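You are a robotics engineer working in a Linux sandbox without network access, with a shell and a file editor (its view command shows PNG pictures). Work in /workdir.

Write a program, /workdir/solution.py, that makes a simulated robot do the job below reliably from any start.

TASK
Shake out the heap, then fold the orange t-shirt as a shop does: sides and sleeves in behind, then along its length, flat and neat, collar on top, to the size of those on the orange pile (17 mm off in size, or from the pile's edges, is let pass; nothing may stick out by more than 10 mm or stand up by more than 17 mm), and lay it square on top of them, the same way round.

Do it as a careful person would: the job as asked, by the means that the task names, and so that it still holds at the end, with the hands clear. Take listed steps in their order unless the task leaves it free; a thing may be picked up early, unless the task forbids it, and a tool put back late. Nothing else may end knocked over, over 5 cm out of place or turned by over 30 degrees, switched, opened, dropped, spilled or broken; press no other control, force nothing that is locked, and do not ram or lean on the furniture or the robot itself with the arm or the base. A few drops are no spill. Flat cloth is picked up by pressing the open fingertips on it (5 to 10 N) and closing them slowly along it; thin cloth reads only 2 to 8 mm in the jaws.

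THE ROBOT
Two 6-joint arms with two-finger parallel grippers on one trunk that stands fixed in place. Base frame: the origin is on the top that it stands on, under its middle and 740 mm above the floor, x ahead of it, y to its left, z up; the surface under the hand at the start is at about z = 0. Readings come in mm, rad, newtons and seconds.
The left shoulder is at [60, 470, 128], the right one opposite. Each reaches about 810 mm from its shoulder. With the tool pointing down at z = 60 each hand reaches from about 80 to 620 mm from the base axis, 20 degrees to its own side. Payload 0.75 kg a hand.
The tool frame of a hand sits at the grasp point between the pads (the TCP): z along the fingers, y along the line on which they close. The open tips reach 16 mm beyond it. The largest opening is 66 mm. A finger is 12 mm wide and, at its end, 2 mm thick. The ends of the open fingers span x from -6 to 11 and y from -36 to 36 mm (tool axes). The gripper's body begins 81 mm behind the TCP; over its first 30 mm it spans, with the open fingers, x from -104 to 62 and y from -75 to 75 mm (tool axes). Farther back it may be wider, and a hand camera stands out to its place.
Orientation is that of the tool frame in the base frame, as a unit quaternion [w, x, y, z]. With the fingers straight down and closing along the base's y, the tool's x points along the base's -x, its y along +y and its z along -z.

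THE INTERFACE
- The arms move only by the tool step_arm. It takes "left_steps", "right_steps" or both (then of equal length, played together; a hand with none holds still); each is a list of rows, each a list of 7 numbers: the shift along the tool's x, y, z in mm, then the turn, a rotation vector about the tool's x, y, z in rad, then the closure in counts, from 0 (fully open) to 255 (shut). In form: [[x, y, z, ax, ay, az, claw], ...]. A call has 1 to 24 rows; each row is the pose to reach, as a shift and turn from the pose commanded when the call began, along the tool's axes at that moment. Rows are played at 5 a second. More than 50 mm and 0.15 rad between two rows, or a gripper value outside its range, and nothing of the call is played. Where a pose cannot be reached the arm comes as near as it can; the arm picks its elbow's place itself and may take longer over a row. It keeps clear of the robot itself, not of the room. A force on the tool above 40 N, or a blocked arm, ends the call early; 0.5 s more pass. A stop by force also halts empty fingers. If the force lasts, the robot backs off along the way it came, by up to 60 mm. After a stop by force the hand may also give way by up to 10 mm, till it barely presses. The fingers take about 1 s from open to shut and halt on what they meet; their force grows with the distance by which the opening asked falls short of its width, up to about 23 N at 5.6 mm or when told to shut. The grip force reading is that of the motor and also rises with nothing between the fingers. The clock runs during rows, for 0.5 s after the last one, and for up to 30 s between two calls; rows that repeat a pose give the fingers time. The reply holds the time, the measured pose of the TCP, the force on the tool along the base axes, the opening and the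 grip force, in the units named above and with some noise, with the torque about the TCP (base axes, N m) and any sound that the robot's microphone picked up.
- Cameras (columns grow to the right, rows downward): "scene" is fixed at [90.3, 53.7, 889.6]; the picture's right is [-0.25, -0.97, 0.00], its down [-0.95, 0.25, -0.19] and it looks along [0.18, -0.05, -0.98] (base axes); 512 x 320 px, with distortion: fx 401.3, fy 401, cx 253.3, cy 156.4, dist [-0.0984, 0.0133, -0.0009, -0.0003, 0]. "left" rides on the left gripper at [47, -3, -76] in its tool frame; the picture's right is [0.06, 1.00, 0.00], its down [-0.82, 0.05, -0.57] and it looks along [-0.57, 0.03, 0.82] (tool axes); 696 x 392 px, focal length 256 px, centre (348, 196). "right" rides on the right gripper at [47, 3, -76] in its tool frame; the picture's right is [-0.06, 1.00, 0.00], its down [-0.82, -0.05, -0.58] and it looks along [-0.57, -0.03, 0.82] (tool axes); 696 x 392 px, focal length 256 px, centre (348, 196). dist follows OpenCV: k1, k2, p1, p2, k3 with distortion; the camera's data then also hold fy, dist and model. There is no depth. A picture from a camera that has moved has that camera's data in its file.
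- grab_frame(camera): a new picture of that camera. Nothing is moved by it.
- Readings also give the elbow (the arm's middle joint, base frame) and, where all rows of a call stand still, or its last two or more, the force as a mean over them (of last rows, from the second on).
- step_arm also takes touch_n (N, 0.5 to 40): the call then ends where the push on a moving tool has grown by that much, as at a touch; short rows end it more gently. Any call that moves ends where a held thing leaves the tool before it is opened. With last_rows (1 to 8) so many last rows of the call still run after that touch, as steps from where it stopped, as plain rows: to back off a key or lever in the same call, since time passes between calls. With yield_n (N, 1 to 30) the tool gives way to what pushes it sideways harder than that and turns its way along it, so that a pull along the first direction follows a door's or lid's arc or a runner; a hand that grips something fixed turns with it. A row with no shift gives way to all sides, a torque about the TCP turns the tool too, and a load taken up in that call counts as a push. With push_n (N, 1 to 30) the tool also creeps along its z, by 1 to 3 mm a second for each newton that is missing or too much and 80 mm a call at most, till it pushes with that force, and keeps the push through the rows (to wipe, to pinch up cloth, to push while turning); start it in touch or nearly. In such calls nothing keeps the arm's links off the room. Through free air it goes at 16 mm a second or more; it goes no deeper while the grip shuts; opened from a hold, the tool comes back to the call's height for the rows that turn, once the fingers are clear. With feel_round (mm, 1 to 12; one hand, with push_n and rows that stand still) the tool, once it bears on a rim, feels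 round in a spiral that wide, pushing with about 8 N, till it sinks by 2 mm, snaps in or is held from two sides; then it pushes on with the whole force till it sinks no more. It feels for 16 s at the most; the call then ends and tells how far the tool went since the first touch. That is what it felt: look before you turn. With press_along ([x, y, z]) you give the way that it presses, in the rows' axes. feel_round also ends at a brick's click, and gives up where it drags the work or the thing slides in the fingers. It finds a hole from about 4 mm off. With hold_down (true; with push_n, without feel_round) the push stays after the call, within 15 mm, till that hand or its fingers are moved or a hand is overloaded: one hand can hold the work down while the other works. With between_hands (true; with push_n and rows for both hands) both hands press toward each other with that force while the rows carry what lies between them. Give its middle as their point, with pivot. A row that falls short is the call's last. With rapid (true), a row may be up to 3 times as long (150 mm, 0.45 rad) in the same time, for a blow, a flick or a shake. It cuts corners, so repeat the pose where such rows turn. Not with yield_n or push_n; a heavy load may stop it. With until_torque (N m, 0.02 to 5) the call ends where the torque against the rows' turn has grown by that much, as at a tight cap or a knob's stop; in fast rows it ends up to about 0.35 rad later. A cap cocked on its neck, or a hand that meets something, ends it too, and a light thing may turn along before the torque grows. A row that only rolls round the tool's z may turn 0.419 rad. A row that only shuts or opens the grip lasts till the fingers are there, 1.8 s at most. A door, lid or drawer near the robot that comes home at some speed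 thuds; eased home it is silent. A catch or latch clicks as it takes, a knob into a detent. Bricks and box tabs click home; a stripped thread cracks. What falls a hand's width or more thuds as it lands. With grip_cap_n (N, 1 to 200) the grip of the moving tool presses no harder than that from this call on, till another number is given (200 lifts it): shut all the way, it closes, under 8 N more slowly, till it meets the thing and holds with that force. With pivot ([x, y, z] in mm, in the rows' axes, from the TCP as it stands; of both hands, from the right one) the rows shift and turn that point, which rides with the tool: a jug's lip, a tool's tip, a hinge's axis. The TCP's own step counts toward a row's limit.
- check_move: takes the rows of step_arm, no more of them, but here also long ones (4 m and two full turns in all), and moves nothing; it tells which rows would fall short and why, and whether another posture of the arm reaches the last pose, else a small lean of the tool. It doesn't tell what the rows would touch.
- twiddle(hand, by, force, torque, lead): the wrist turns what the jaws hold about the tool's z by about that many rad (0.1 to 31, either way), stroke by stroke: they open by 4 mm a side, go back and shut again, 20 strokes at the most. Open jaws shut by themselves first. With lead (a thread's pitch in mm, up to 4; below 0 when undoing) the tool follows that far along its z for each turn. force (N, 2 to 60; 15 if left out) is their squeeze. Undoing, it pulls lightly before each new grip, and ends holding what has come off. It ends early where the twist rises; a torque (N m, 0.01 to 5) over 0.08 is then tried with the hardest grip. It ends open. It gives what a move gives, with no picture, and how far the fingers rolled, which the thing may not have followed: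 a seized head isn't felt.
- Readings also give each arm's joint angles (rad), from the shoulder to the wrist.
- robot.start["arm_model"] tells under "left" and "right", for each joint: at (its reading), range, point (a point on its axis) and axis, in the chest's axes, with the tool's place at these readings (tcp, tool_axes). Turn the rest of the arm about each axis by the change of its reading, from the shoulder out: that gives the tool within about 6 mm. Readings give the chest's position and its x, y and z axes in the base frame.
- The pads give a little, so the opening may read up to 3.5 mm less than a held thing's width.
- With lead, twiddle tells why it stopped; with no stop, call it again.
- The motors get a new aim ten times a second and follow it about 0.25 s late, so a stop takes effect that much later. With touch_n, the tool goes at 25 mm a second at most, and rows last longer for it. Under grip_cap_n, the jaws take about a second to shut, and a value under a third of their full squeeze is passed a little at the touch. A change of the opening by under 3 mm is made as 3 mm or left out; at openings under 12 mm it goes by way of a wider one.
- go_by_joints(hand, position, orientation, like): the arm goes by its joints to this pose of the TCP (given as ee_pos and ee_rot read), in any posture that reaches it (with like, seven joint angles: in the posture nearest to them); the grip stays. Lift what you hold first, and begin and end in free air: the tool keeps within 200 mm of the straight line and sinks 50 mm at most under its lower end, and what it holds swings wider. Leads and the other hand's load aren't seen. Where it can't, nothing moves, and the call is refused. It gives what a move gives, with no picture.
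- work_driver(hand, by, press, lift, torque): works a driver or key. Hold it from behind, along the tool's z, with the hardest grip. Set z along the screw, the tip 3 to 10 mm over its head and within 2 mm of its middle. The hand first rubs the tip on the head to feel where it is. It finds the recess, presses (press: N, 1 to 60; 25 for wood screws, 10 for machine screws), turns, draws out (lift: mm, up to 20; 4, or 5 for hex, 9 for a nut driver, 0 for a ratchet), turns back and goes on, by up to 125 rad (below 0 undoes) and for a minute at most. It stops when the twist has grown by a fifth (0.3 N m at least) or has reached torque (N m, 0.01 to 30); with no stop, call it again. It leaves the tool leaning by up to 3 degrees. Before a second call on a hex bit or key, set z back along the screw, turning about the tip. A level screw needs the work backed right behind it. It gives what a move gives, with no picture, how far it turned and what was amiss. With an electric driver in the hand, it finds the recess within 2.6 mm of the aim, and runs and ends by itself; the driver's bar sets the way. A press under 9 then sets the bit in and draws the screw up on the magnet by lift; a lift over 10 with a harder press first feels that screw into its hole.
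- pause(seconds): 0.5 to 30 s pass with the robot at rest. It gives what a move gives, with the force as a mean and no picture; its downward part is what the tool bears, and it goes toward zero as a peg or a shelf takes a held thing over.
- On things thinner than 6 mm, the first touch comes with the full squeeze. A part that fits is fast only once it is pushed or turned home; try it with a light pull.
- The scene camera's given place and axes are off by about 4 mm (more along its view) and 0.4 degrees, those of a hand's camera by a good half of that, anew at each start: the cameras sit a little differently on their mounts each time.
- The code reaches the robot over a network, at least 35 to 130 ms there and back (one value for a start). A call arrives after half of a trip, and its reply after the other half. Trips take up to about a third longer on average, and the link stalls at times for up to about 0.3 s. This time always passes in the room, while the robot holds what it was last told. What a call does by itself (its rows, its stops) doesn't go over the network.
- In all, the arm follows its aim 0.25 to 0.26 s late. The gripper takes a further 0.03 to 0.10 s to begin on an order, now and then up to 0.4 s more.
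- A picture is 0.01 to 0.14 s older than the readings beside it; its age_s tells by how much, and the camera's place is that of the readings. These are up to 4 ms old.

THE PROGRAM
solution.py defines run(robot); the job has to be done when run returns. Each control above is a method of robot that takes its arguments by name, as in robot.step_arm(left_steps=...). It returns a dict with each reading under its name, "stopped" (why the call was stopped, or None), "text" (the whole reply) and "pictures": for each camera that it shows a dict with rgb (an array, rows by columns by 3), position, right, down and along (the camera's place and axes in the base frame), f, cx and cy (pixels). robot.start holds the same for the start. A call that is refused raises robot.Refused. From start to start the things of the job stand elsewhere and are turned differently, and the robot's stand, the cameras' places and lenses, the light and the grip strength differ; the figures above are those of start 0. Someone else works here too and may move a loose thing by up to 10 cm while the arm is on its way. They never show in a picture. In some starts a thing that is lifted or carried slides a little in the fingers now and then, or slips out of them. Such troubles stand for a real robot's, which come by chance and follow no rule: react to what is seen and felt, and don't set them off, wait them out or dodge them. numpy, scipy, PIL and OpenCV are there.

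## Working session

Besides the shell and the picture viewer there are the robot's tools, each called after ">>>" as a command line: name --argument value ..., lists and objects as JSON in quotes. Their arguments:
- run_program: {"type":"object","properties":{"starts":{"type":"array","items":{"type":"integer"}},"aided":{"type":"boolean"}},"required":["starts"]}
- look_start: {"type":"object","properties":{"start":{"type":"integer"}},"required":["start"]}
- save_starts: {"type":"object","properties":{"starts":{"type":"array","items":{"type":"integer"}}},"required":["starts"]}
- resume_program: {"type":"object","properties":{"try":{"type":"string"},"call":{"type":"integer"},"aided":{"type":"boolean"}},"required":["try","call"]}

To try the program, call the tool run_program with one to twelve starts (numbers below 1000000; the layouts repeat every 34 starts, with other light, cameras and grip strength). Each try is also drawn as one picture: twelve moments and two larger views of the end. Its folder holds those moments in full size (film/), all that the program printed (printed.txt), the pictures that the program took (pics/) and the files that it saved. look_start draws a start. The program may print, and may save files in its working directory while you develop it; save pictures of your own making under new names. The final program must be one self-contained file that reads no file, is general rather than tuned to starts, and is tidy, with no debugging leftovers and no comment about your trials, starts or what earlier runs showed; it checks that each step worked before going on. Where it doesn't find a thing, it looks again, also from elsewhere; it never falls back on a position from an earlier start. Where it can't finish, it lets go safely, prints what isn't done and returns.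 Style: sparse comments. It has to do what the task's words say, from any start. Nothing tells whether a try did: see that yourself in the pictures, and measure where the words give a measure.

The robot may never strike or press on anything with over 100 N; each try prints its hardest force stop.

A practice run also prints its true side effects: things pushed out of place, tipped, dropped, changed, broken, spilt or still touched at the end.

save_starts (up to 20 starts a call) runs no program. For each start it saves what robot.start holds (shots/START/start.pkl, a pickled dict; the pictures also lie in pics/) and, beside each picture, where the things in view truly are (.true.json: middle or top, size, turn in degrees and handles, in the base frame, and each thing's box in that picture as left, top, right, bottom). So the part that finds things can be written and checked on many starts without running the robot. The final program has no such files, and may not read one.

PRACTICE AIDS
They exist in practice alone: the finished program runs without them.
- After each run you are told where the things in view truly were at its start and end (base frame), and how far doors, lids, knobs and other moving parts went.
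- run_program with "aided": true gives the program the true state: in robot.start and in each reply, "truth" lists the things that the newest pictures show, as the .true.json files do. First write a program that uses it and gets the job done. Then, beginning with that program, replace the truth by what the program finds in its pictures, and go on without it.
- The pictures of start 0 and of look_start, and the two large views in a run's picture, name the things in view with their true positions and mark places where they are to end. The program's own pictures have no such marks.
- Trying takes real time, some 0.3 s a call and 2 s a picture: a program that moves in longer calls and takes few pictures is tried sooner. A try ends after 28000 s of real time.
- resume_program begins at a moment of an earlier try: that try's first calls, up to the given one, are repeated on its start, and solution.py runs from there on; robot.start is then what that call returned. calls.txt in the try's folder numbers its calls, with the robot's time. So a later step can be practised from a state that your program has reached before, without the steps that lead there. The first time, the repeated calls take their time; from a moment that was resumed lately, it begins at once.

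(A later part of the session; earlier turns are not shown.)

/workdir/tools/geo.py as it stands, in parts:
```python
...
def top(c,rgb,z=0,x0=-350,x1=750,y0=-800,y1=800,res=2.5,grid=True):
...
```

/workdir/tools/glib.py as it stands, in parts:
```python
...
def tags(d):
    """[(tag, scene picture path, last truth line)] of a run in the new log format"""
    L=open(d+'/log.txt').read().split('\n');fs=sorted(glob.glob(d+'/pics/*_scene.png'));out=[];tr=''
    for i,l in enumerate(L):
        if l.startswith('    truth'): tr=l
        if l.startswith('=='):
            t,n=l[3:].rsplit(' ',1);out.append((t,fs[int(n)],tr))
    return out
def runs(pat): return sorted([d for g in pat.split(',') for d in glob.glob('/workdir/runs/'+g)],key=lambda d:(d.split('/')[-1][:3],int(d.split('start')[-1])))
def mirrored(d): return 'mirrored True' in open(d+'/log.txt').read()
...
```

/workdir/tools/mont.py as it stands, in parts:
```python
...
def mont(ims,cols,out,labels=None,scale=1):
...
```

View /workdir/view/a.png

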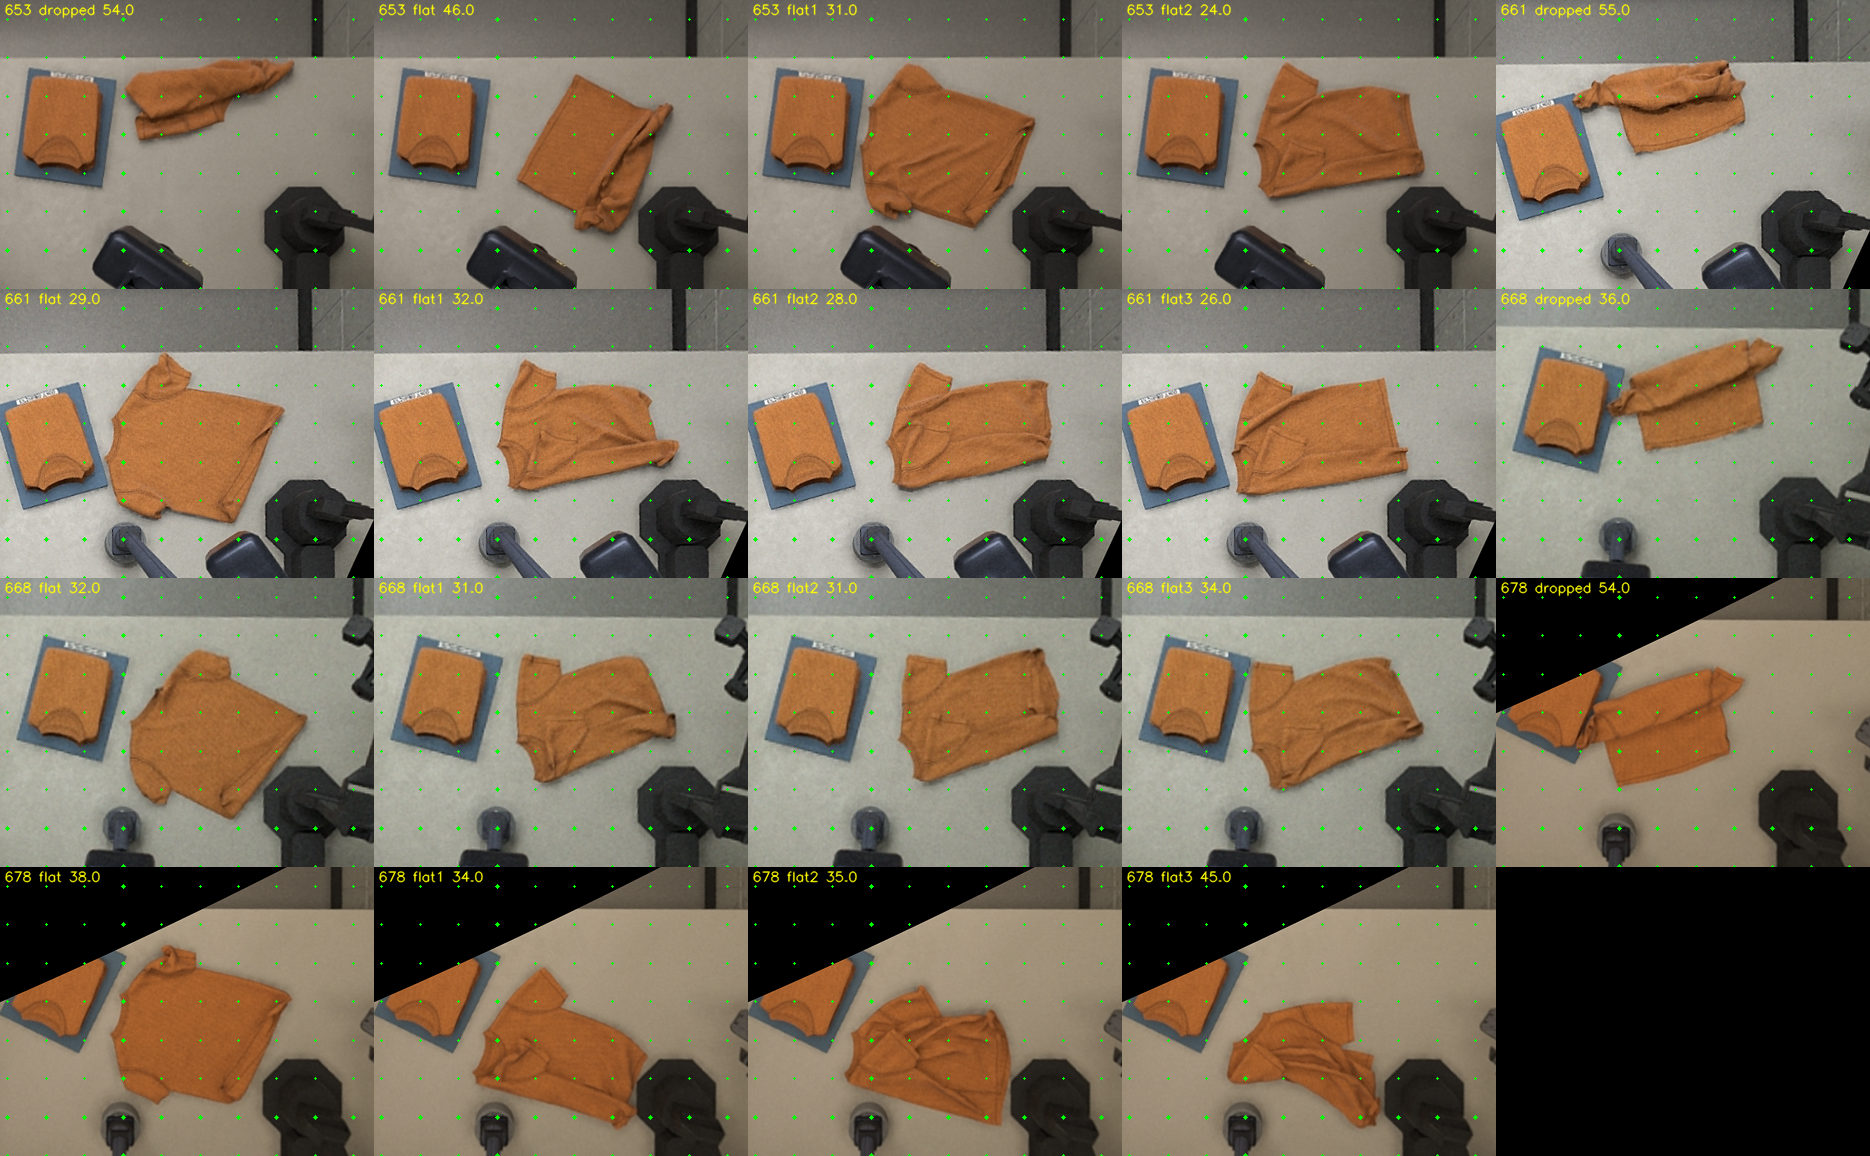

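```bash
cd /workdir && for n in 661 667 660; do echo "=== $n"; grep -B22 "slipped" runs/035_start$n/log.txt | grep -v truth | sed 's/ r=[0-9]*//' | cut -c1-170 | tail -16; done; echo; grep -B14 -A8 "an arm did not" runs/035_start671/log.txt | grep -v truth | cut -c1-200; grep -A22 "stands 20" runs/035_start654/log.txt | grep -v truth | cut -c1-200
```

```text
=== 661
    stretch 296 4.9 4.4 4.5
[t=286.6] 1r  | l [280,30,410] e[-2,-8,-15] op 4.4 F[5,-9,7] | r [312,-278,410] e[8,-2,-2] op 4.5 F[7,4,6]
    stretch 310 4.4 4.4 4.5
[t=287.4] 1r  | l [279,37,410] e[-1,-9,-14] op 4.4 F[5,-9,6] | r [313,-285,410] e[8,-3,-2] op 4.5 F[7,3,6]
    stretch 324 4.9 4.4 4.5
[t=288.3] 1r  | l [278,44,410] e[-1,-8,-14] op 4.4 F[5,-10,8] | r [314,-292,410] e[8,-2,-2] op 4.5 F[6,4,4]
    stretch 338 4.9 4.4 4.5
[t=289.2] 1r  | l [277,51,410] e[-2,-8,-13] op 4.4 F[5,-9,7] | r [315,-299,410] e[8,-2,-2] op 4.5 F[6,4,5]
    stretch 352 4.8 4.4 4.5
[t=290.0] 1r  | l [276,58,410] e[-2,-9,-14] op 4.4 F[5,-9,7] | r [316,-306,410] e[7,-1,-1] op 4.5 F[5,4,3]
    stretch 366 6.2 4.4 4.5
[t=290.9] 1r  | l [275,65,410] e[-1,-9,-14] op 4.4 F[4,-12,7] | r [317,-312,410] e[7,-1,-1] op 4.2 F[7,5,6]
    stretch 380 7.3 4.4 4.2
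[t=292.5] 1r  | l [274,72,410] e[0,-7,-11] op 0.0 F[2,-3,5] | r [318,-319,410] e[8,-3,-1] op 4.2 F[0,0,2]
    ! stopped in row 1 (left hand): the held thing left the tool; the commanded pose is now the measured one
TROUBLE the shirt slipped out of a hand
=== 667
[t=250.3] 2r  | l [417,87,70] e[-3,11,-19] op 3.5 F[-1,0,-4] | r [353,-273,70] e[0,-10,-7] op 4.2 F[0,0,-4]
GRIP left op 3.5 in 15 side -1
GRIP right op 4.2 in 20 side 0
[t=253.8] 13r  | l [249,90,410] e[-3,9,-1] op 3.1 F[-4,6,-9] | r [358,-264,410] e[0,-9,3] op 4.2 F[-8,-2,-9]
[t=254.6] 1r  | l [244,104,410] e[0,0,-5] op 3.1 F[3,-7,8] | r [362,-278,410] e[-1,-6,4] op 4.2 F[-9,-1,-9]
    stretch 400 -5.9 3.1 4.2
[t=255.4] 1r  | l [242,111,410] e[0,1,-5] op 3.1 F[3,-9,8] | r [364,-285,410] e[-1,-5,4] op 4.2 F[-9,-1,-11]
    stretch 414 -5.4 3.1 4.2
[t=256.2] 1r  | l [240,117,410] e[-1,0,-6] op 3.1 F[4,-9,8] | r [366,-292,410] e[-2,-4,5] op 4.2 F[-9,2,-10]
    stretch 428 -4.1 3.1 4.2
[t=257.1] 1r  | l [238,124,410] e[-1,-1,-6] op 3.1 F[4,-12,8] | r [368,-298,410] e[-2,-3,5] op 4.2 F[-10,3,-10]
    stretch 442 -1.2 3.1 4.2
[t=258.8] 1r  | l [236,131,410] e[-1,1,-4] op 3.1 F[0,-1,2] | r [371,-305,410] e[1,-7,5] op 0.0 F[2,0,2]
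    ! stopped in row 1 (right hand): the held thing left the tool; the commanded pose is now the measured one
TROUBLE the shirt slipped out of a hand
=== 660
    stretch 283 -2.1 3.5 2.4
[t=235.3] 1r  | l [271,52,410] e[-5,-4,-7] op 3.5 F[4,-9,8] | r [342,-237,410] e[1,-7,6] op 2.4 F[-3,0,-4]
    stretch 297 -4.1 3.5 2.4
[t=236.1] 1r  | l [270,58,410] e[-5,-4,-7] op 3.5 F[5,-7,7] | r [344,-243,410] e[2,-7,6] op 2.4 F[-2,0,-4]
    stretch 311 -4.7 3.5 2.4
[t=236.9] 1r  | l [268,65,410] e[-6,-5,-6] op 3.5 F[4,-8,7] | r [346,-250,410] e[3,-7,6] op 2.4 F[4,3,4]
    stretch 325 -4.0 3.5 2.4
[t=237.7] 1r  | l [266,72,410] e[-6,-5,-6] op 3.5 F[4,-9,8] | r [348,-257,410] e[2,-6,6] op 2.4 F[2,3,0]
    stretch 339 -2.8 3.5 2.4
[t=238.5] 1r  | l [264,79,410] e[-5,-6,-6] op 3.5 F[4,-8,8] | r [350,-264,410] e[2,-5,6] op 2.4 F[5,4,5]
    stretch 353 -1.4 3.5 2.4
[t=239.3] 1r  | l [262,85,410] e[-5,-6,-6] op 3.5 F[6,-11,8] | r [352,-270,410] e[2,-5,6] op 2.1 F[4,4,5]
    stretch 367 -0.3 3.5 2.1
[t=240.1] 1r  | l [260,92,410] e[-5,-5,-4] op 3.5 F[3,-8,6] | r [354,-277,410] e[4,-8,5] op 1.0 F[6,1,7]
TROUBLE the shirt slipped out of a hand

tow run 125 lead 60 axle 160.0 via [60  0] cost 70 strain 10 askew 0.0 radius 69
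    strain 18
[t=179.6 r=1318] 24r  | l [242,83,52] e[0,-3,10] op 56.2 F[1,-1,2] | r [102,72,52] e[1,-1,14] op 55.4 F[0,2,2]
    ! left hand out of reach, approached as far as the arm can: row 24 (row 24: the arm would meet the robot's body; short by 4.0 mm and 0.0 rad)
    ! stops so far: 1, the hardest at 48 N
[t=180.4 r=1319] 1r  | l [242,83,32] e[-1,-3,9] op 56.2 F[1,0,4] | r [102,72,32] e[1,-1,33] op 55.4 F[0,2,3]
    ! left hand out of reach, approached as far as the arm can: row 1 (row 1: the arm would meet the robot's body; short by 31.0 mm and 0.0 rad)
    ! stops so far: 1, the hardest at 48 N
[t=181.2 r=1319] 1r  | l [242,83,32] e[-2,-3,8] op 56.2 F[1,-1,3] | r [102,72,32] e[1,-1,32] op 55.4 F[-1,2,3]
    ! left hand out of reach, approached as far as the arm can: row 1 (row 1: the arm would meet the robot's body; short by 33.0 mm and 0.0 rad)
    ! stops so far: 1, the hardest at 48 N
TROUBLE an arm did not get where it should
[t=182.2 r=1321] 2r  | l [242,83,35] e[-3,-3,4] op 65.8 F[0,1,2] | r [103,70,68] e[0,-1,-4] op 65.8 F[0,-2,0]
    ! stops so far: 1, the hardest at 48 N
[t=183.4 r=1322] 3r  | l [242,83,125] e[-5,-2,-14] op 65.8 F[-1,0,-4] | r [103,70,158] e[0,-2,-29] op 65.8 F[-1,-2,-4]
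    ! stops so far: 1, the hardest at 48 N
[t=188.8 r=1327] 22r  | l [300,530,250] e[2,-7,-12] op 65.8 F[1,0,-4] | r [300,-530,250] e[8,2,-7] op 65.8 F[7,-1,3]
    ! stops so far: 1, the hardest at 48 N
TROUBLE the shirt stands 20 mm out over the pile
[t=322.9 r=2597] 2r  | l [300,530,253] e[2,7,-13] op 65.9 F[1,0,-3] | r [300,-530,253] e[-3,-6,-7] op 65.9 F[0,1,-4]
[t=324.1 r=2598] 3r  | l [300,530,343] e[-1,7,-10] op 65.9 F[-5,-2,-6] | r [300,-530,343] e[-5,-6,-3] op 65.9 F[-4,2,-6]
[t=325.4 r=2599] 3r  | l [300,530,250] e[3,8,-9] op 65.9 F[6,3,3] | r [300,-530,250] e[-1,-6,-3] op 65.9 F[5,-2,2]
    strain 0
[t=330.0 r=2602] 20r  | l [-13,219,96] e[4,4,-1] op 44.4 F[-1,-1,4]
[t=334.2 r=2621] 17r ['push_n','press_along'] | l [-17,215,85] e[5,3,-29] op 0.0 F[1,-1,5]
[t=335.2 r=2629] 2r  | l [-17,215,132] e[6,7,-4] op 0.0 F[1,-1,-4]
GRIP left op 0.0 in 2 side 1
    strain 0
[t=336.3 r=2632] 2r  | l [-14,215,96] e[4,3,9] op 50.0 F[-1,0,3]
[t=340.5 r=2652] 17r ['push_n','press_along'] | l [-18,212,85] e[5,2,-30] op 0.0 F[1,0,5]
[t=341.5 r=2660] 2r  | l [-18,212,132] e[6,6,-6] op 0.0 F[1,-1,-5]
GRIP left op 0.0 in 5 side 1
```

```bash
cd /workdir && cat > tools/grid3.py <<'E'
import sys; sys.path.insert(0,'/workdir/tools')
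from geo import *; from mont import mont; import glib
# all pictures with the given tags, in order
want=sys.argv[2].split(','); a=[float(v) for v in sys.argv[3:]];ims=[];lab=[]
for d in [d for p in sys.argv[1].split(',') for d in glib.runs(p)]:
    for k,(t,f,tr) in enumerate(glib.tags(d)):
        if t in want:
            c=glib.cam(f,glib.mirrored(d))
            ims.append(top(c,c['rgb'][...,::-1].copy(),0,*a[:5])); lab.append(d.split('start')[-1]+' '+t+' '+str(k))
mont(ims,int(a[5]),'/workdir/view/a.png',lab)
E
python3 tools/grid3.py '035_start647,035_start660,035_start667,035_start671,035_start654' 'heap,dropped,flat' -50 620 -520 350 3.4 8; cat g/c_find.py
```

```text
def find_limit(picture):
    """How far ahead the table reaches and whether a wall stands there; None if that is not seen."""
    xs = np.arange(400, 800, 2.0)
    P = np.stack(np.meshgrid(xs, np.arange(-420, 420, 6.0), indexing="ij"), -1)
    bare = (picture.at(P, 0) < -0.99) & (picture.at(P, 0, "blue") < -0.5)
    slope = np.diff(picture.at(P, 0, "light"), axis=0)
    light = np.cumsum([np.median(s[m]) if m.sum() > 5 else 0 for s, m in zip(slope, bare[1:] & bare[:-1])])
    fallen = np.flatnonzero(light[:-18] - light[18:] > 0.15)
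    if not len(fallen):
        return None
    k = fallen[0] + 18
    low = k + np.argmin(light[k:k + 12])
    if light[k - 6] - light[k] > 0.12 and light[low:low + 12].max() - light[low] < 0.06:
        return xs[k], False
    return xs[low], True


def spot_pile(pictures):
    """A rough place for the pile, by the blue board under it; None if no board is in view."""
    P, T = patch(vec(200, 0), 700, 6.0), patch(vec(0, 0), 198, 6.0)
    view = Map(pictures, 15)
    orange, blue = view.at(P), view.at(P, "blue")
    bare = ((orange < 0) & (blue < 0)).astype(np.float32)
    if (blue > 0.5).sum() < 25:
        return None
    best = (0, None)
    for yaw in np.arange(0, math.pi, 0.13):
        board, shirts = (np.clip(depth_in(T, 0, yaw, size) / 6 + 0.5, 0, 1).astype(np.float32) for size in (BOARD, PILE))
        rim, middle, wrong = (cv2.matchTemplate(a, b, cv2.TM_CCORR) for a, b in (
            (blue.clip(0), 2 * board - 3 * shirts), (orange.clip(0), shirts), (bare, board)))
        fit = np.minimum(rim + 0.3 * middle, 4 * np.minimum(rim, middle)) - wrong
        k = np.unravel_index(fit.argmax(), fit.shape)
        if fit[k] > best[0]:
            best = fit[k], Frame(P[k[0] + 33, k[1] + 33], yaw)
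    return best[1]


def fit_pile(picture, guess):
    """The pile's frame that best explains its silhouette, and the share of that which is seen."""
    P = patch(guess.origin, 200, 2.5)
    P = P[abs(depth_in(P, guess.origin, guess.yaw, PILE)) < 60]
    seen, levels = picture.at(P[None], 30)[0], [picture.lifted(P, 30, z) for z in (19, 41)]

    def frame(x):
        return Frame(guess.origin + x[:2], guess.yaw + x[2] / 100)

    def score(x):
        F = frame(x)
        depth = np.maximum(*(depth_in(Q, F.origin, F.yaw, PILE - 36) for Q in levels)) + 18
        return seen @ np.clip(depth / 4, -1, 1) - 0.02 * (x * x) @ (1, 1, 3)

    F = frame(climb(score, (0, 0, 0), (8, 8, 6))[0])
    rim = abs(depth_in(P, F.origin, F.yaw, PILE)) < 12
    return F, float((picture.at(P[None], 30, "seen")[0][rim] > 0.5).mean()) if rim.any() else 0.0


def toward_collar(picture, pile):
    """The pile's frame with v toward the collar, which is the end that shows dark lines."""
    lines = []
    for F in (pile, Frame(pile.origin, wrap(pile.yaw + math.pi))):
        P = patch(F.at(0, 60), 36, 1.5, F.yaw)
        light = picture.at(P, PILE_TOP, "light")
        light = cv2.GaussianBlur(light, (0, 0), 1.5) - cv2.GaussianBlur(light, (0, 0), 5)
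        cloth = cv2.erode(picture.at(P, PILE_TOP), np.ones((17, 17))) > 0.5
        lines.append((light[cloth].std() if cloth.mean() > 0.2 else 0.015, F))
    log("collar lines", [round(float(v), 4) for v, _ in lines])  # DEBUG
    return max(lines, key=lambda o: o[0])[1]


def farthest_ends(outline):
    hull = cv2.convexHull(outline.astype(np.float32))[:, 0].astype(float)
    i, j = np.unravel_index(norm(hull[:, None] - hull).argmax(), (len(hull),) * 2)
    return hull[i], hull[j]


def corner(view, tip, radius=32):
    """The middle of the cloth round a corner of its outline."""
    P = patch(tip, radius)
    P = P[(view.at(P) > 0) & (norm(P - tip) < radius)]
    return P.mean(0) if len(P) else tip


def fit_shirt(view, guess):
    """The frame (origin in the middle of the hem) that fits the shirt's far half, and how well, up to 1."""
    line = np.array([(0, 0), HEM, ARMPIT, CUFF_LOW, CUFF, SEAM, COLLAR])
    marks, signs = [], []
    for a, b, weight in zip(line, line[1:], (0.7, 1, 0.3, 0.3, 0.5, 1)):
        along = a + np.arange(0, 1, 6 / norm(b - a))[:, None] * (b - a)
        for off in (-26, -14, -5, 5, 14, 26):
            marks.append(along + off * left_of(unit(b - a)))
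            signs.append(np.full(len(along), -weight * np.sign(off)))
    marks, signs = np.concatenate(marks), np.concatenate(signs)
    middle = guess.at(200, 120)

    def frame(x):
        return Frame(middle + x[:2] + turned(guess.origin - middle, x[2] / 200), guess.yaw + x[2] / 200)

    def score(x):
        return view.at(frame(x).at(*marks.T)) @ signs / abs(signs).sum()

    starts = sorted(itertools.product(range(-100, 101, 25), range(-100, 101, 25), range(-120, 121, 30)), key=lambda x: -score(vec(*x)))
    x, fit = max((climb(score, x, (10, 10, 10), 4) for x in starts[:4]), key=lambda o: o[1])
    return frame(x), fit


def find_hem(view, outline):
    """The two corners of the hem and the way from it into the shirt; None unless it lies free."""
    hull, found = cv2.approxPolyDP(cv2.convexHull(outline.astype(np.float32)), 3, True)[:, 0].astype(float), []
    for a, b in itertools.permutations(hull, 2):
        F = Frame((a + b) / 2, angle_of(b - a))
        if not 260 < norm(b - a) < 340 or F.of(outline)[0].min() < -40:
            continue
        hem = view.edge(F.at(45, 0), -F.u, 125, 80)
        sides = [view.edge(F.at(36, k * 110), k * F.v, 20, 80) for k in (-1, 1)]
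        if hem and all(sides) and max(abs(side[1] @ hem[1]) for side in sides) < 0.5:
            corners = [meet(hem, side) for side in sides]
            gaps = [norm(outline - p).min() for p in (*corners, *np.linspace(*corners, 7))]
            found.append((max(gaps) + abs(norm(corners[0] - corners[1]) - 2 * HEM[1]) / 2, corners, -hem[1]))
    flaw, corners, inward = min(found, key=lambda o: o[0], default=(99, None, None))
    log("hem flaw", round(flaw))  # DEBUG
    return (corners, inward) if flaw < 36 else None


def collar_point(outline, F, t):
    """The point of the collar that stands out most, looked for about `t` from the frame's axis."""
    s, across = F.of(outline)
    return outline[np.argmax(np.where(abs(across - t) < 32, s + 0.05 * across, -1e9))]


def neckline(view, point, F):
    """How clearly the deep neckline of the shirt's front runs from the collar's far point."""
    best = 0.0
    for skew, depth in itertools.product((-0.15, 0, 0.15), (56, 64, 72)):
        G = Frame(point, F.yaw + skew)
        r, a = np.meshgrid(np.linspace(0.65, 1.4, 26), np.linspace(0.4, 1.15, 16))
        P = G.at(-depth * r * np.sin(a), 56 * (r * np.cos(a) - 1))
        light = cv2.blur(view.at(P, "light"), (3, 3))
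        for k in range(9, 16):
            dip = np.minimum(light[:, k - 7:k - 3].max(1), light[:, k + 4:k + 8].max(1)) - light[:, k]
            best = max(best, np.percentile(dip, 25))
    return best
```

View /workdir/view/a.png

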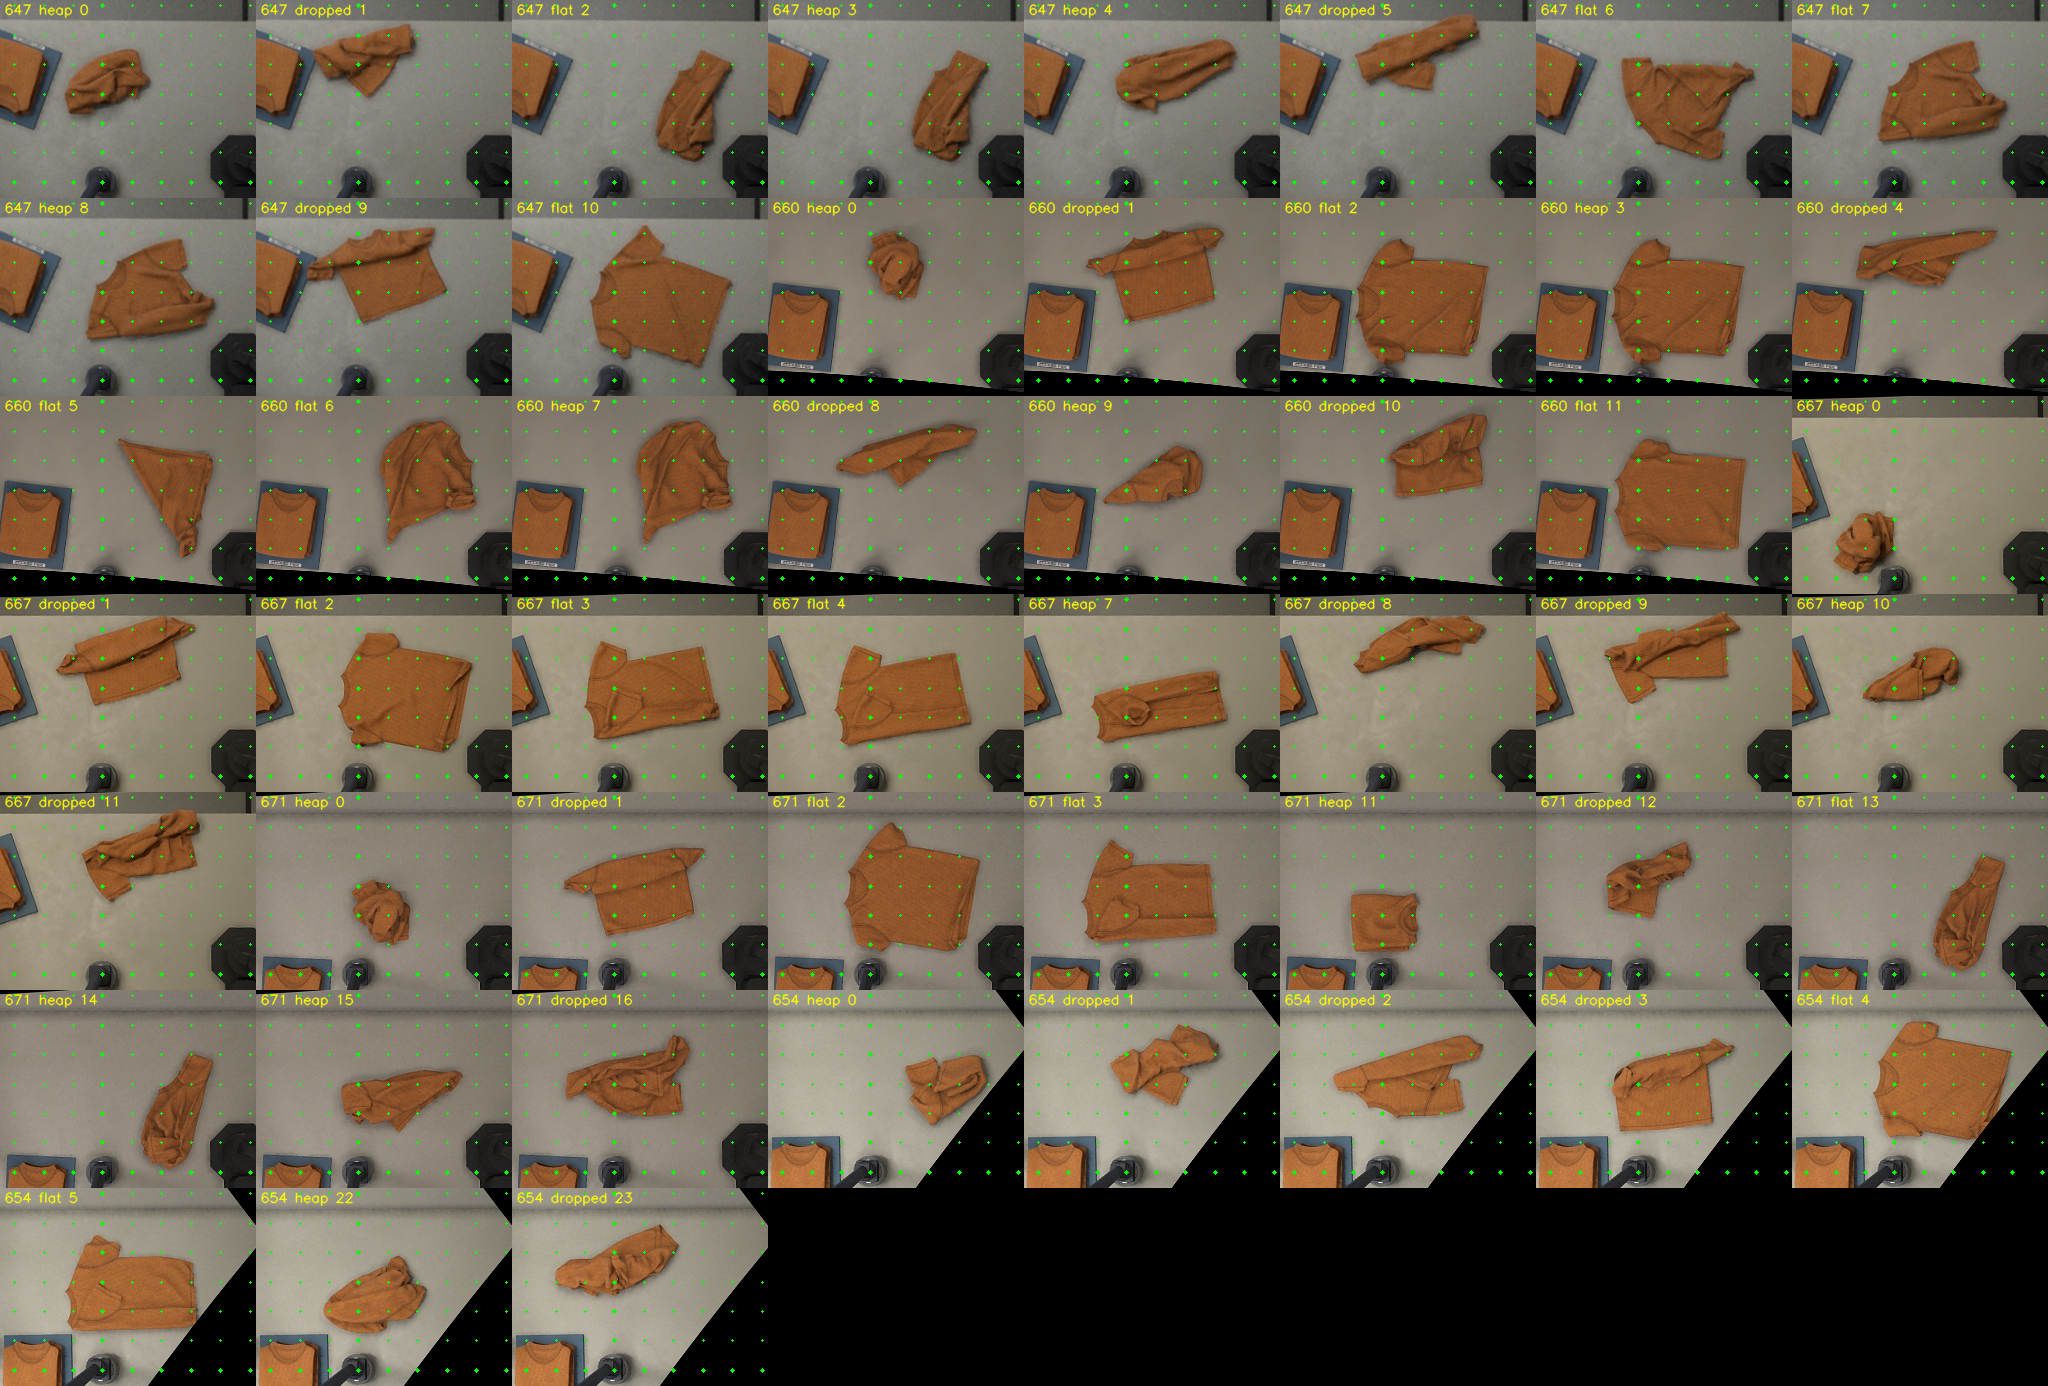

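```bash
cd /workdir && for d in runs/03[2-5]_*; do echo -n "$(basename $d | cut -c1-3,10-): "; grep -E "^(hem flaw|fit)" $d/log.txt | awk '/^hem/{h=$3; printf " h%s", h; p=1} /^fit/{if(p) printf "->%s/%s", $2,$NF; p=0}'; echo; done | tail -40; for d in runs/035_*; do grep -E "stretch|^==|TROUBLE" $d/log.txt | awk '/stretch/{printf " %s", $3; s=1; a=$2} !/stretch/{if(s) printf " |%s %s\n", a, $1; s=0}'; done; grep -E "GRIP|push_n" runs/035_start654/log.txt | tail -22 | cut -c1-150
```

```text
033616:  h15->0.84/134
033623:  h11->0.79/131
033625:  h9->0.81/133
033627:  h15->0.76/131
033628:  h10->0.84/139
033634:  h16->0.74/129
033637:  h12->0.89/140
033638:  h11->0.79/124
033639:  h14->0.82/136
033640:  h13->0.84/135
033642:  h12->0.85/134
033645:  h12->0.8/136
035647:  h32->0.37/53 h32->0.57/97 h13
035649:  h10->0.85/137 h99 h6->0.87/137
035653:  h99 h23->0.51/92 h99 h7->0.76/127
035654:  h99 h99 h9->0.85/134
035660:  h9 h26->0.6/60 h99 h17
035661:  h20->0.76/127 h99
035664:  h9->0.83/135
035667:  h12->0.8/133 h99 h43
035668:  h14->0.57/122 h26
035671:  h12->0.84/139 h21->0.35/53
035673:  h13->0.85/135
035678:  h12->0.67/127 h99 h41
 4.2 5.4 7.3 7.7 8.9 10.8 |352 ==
 4.3 5.2 6.6 7.9 10.3 |448 ==
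 5.1 2.9 3.2 |460 ==
 hand |left ==
 3.0 3.1 1.7 -0.2 0.2 1.6 |460 ==
 2.7 0.5 0.9 1.3 0.8 0.0 0.4 0.6 0.2 -0.3 1.1 |460 ==
 -2.5 -3.0 -3.8 -3.8 -4.1 -4.0 -3.2 -2.5 |460 ==
 6.5 6.6 6.7 6.8 6.0 7.1 |460 ==
 9.7 9.2 10.0 9.6 9.6 9.8 8.6 11.2 13.0 15.6 |400 ==
 5.4 6.0 5.0 5.9 5.8 |460 ==
 2.1 3.0 2.8 3.5 6.4 8.7 |447 ==
 1.7 1.7 2.3 0.9 1.4 1.5 1.9 3.0 4.7 7.5 |387 ==
 3.7 2.6 2.9 2.9 3.0 2.4 1.6 2.1 0.6 0.4 0.2 -0.2 -0.7 0.2 0.1 0.4 |460 ==
 1.5 1.6 2.5 |460 ==
 -7.2 -7.6 -7.4 -7.0 -6.4 -4.5 -6.7 -4.1 -2.4 0.1 |460 ==
 4.2 4.9 3.9 2.9 2.5 3.0 |460 ==
 2.0 |460 ==
 -0.4 -0.8 -0.3 0.4 0.9 |460 ==
 -2.1 -4.1 -4.7 -4.0 -2.8 -1.4 -0.3 |367 TROUBLE
 -8.3 -8.1 -6.4 -3.6 -0.0 |406 ==
 9.9 11.4 9.9 7.8 8.4 11.8 |460 ==
 6.4 6.1 7.8 9.4 |460 ==
 3.4 4.5 4.7 4.9 4.4 4.9 4.9 4.8 6.2 7.3 |380 TROUBLE
 5.9 5.4 5.0 6.2 6.3 7.5 |460 ==
 1.8 3.3 1.5 -0.5 0.4 -0.1 |460 ==
 6.7 7.0 5.6 5.9 5.4 4.2 |460 ==
 -0.9 0.5 |460 ==
 -3.5 -3.2 -3.7 -4.4 -5.2 -4.0 -3.4 -1.2 0.5 |460 ==
 -5.9 -5.4 -4.1 -1.2 |442 TROUBLE
 7.7 6.0 6.7 8.3 9.7 11.6 |405 ==
 8.6 8.2 8.0 6.5 7.8 9.9 |460 ==
 7.5 8.6 8.1 9.7 |460 ==
 3.5 3.3 -0.2 -2.6 -2.6 -2.9 |460 ==
 2.7 2.7 5.1 6.8 9.9 |304 ==
 0.6 -0.1 -0.9 0.3 1.0 1.3 |460 ==
 -1.0 -1.0 -1.7 -4.3 -5.6 -5.7 |460 ==
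 9.7 10.0 8.3 6.7 7.0 8.3 |460 ==
 5.5 5.6 5.0 6.0 5.2 |460 ==
 4.3 3.8 2.4 1.9 1.9 2.3 1.4 2.4 3.3 4.0 |460 ==
 0.9 1.1 -0.2 0.9 1.7 1.5 2.8 2.9 |460 ==
GRIP left op 2.2 in 12 side 6
[t=251.6 r=2041] 17r ['push_n'] | l [316,80,13] e[-3,3,-14] op 3.0 F[0,5,11] | r [148,80,13] e[10,-4,-8] op 8.1 F[0,-8,6]
GRIP left op 2.6 in 17 side -3
GRIP right op 3.3 in 18 side 2
[t=284.5 r=2341] 17r ['push_n'] | l [299,45,13] e[2,-7,-10] op 8.5 F[0,0,10] | r [155,28,13] e[8,5,-8] op 8.1 F[-1,-5,10]
GRIP left op 7.8 in 24 side -3
GRIP right op 7.4 in 21 side 2
[t=334.2 r=2621] 17r ['push_n','press_along'] | l [-17,215,85] e[5,3,-29] op 0.0 F[1,-1,5]
GRIP left op 0.0 in 2 side 1
[t=340.5 r=2652] 17r ['push_n','press_along'] | l [-18,212,85] e[5,2,-30] op 0.0 F[1,0,5]
GRIP left op 0.0 in 5 side 1
[t=346.8 r=2685] 17r ['push_n','press_along'] | l [-19,208,85] e[4,2,-33] op 0.0 F[0,-1,12]
GRIP left op 0.0 in 10 side 1
[t=362.8 r=2721] 17r ['push_n','press_along'] | l [-16,215,85] e[4,3,-27] op 0.0 F[1,0,4]
GRIP left op 0.0 in 1 side 1
[t=369.1 r=2758] 17r ['push_n','press_along'] | l [-17,211,85] e[4,2,-29] op 0.0 F[0,0,4]
GRIP left op 0.0 in 5 side 1
[t=375.3 r=2795] 17r ['push_n','press_along'] | l [-18,207,85] e[4,2,-33] op 2.6 F[0,0,13]
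GRIP left op 2.2 in 10 side 2
[t=401.4 r=2903] 17r ['push_n'] | l [185,95,13] e[6,-4,-9] op 5.2 F[-2,5,9] | r [270,-211,13] e[-1,-1,-10] op 2.6 F[-3,-9,17]
GRIP left op 4.8 in 21 side -1
GRIP right op 2.6 in 18 side 1
```

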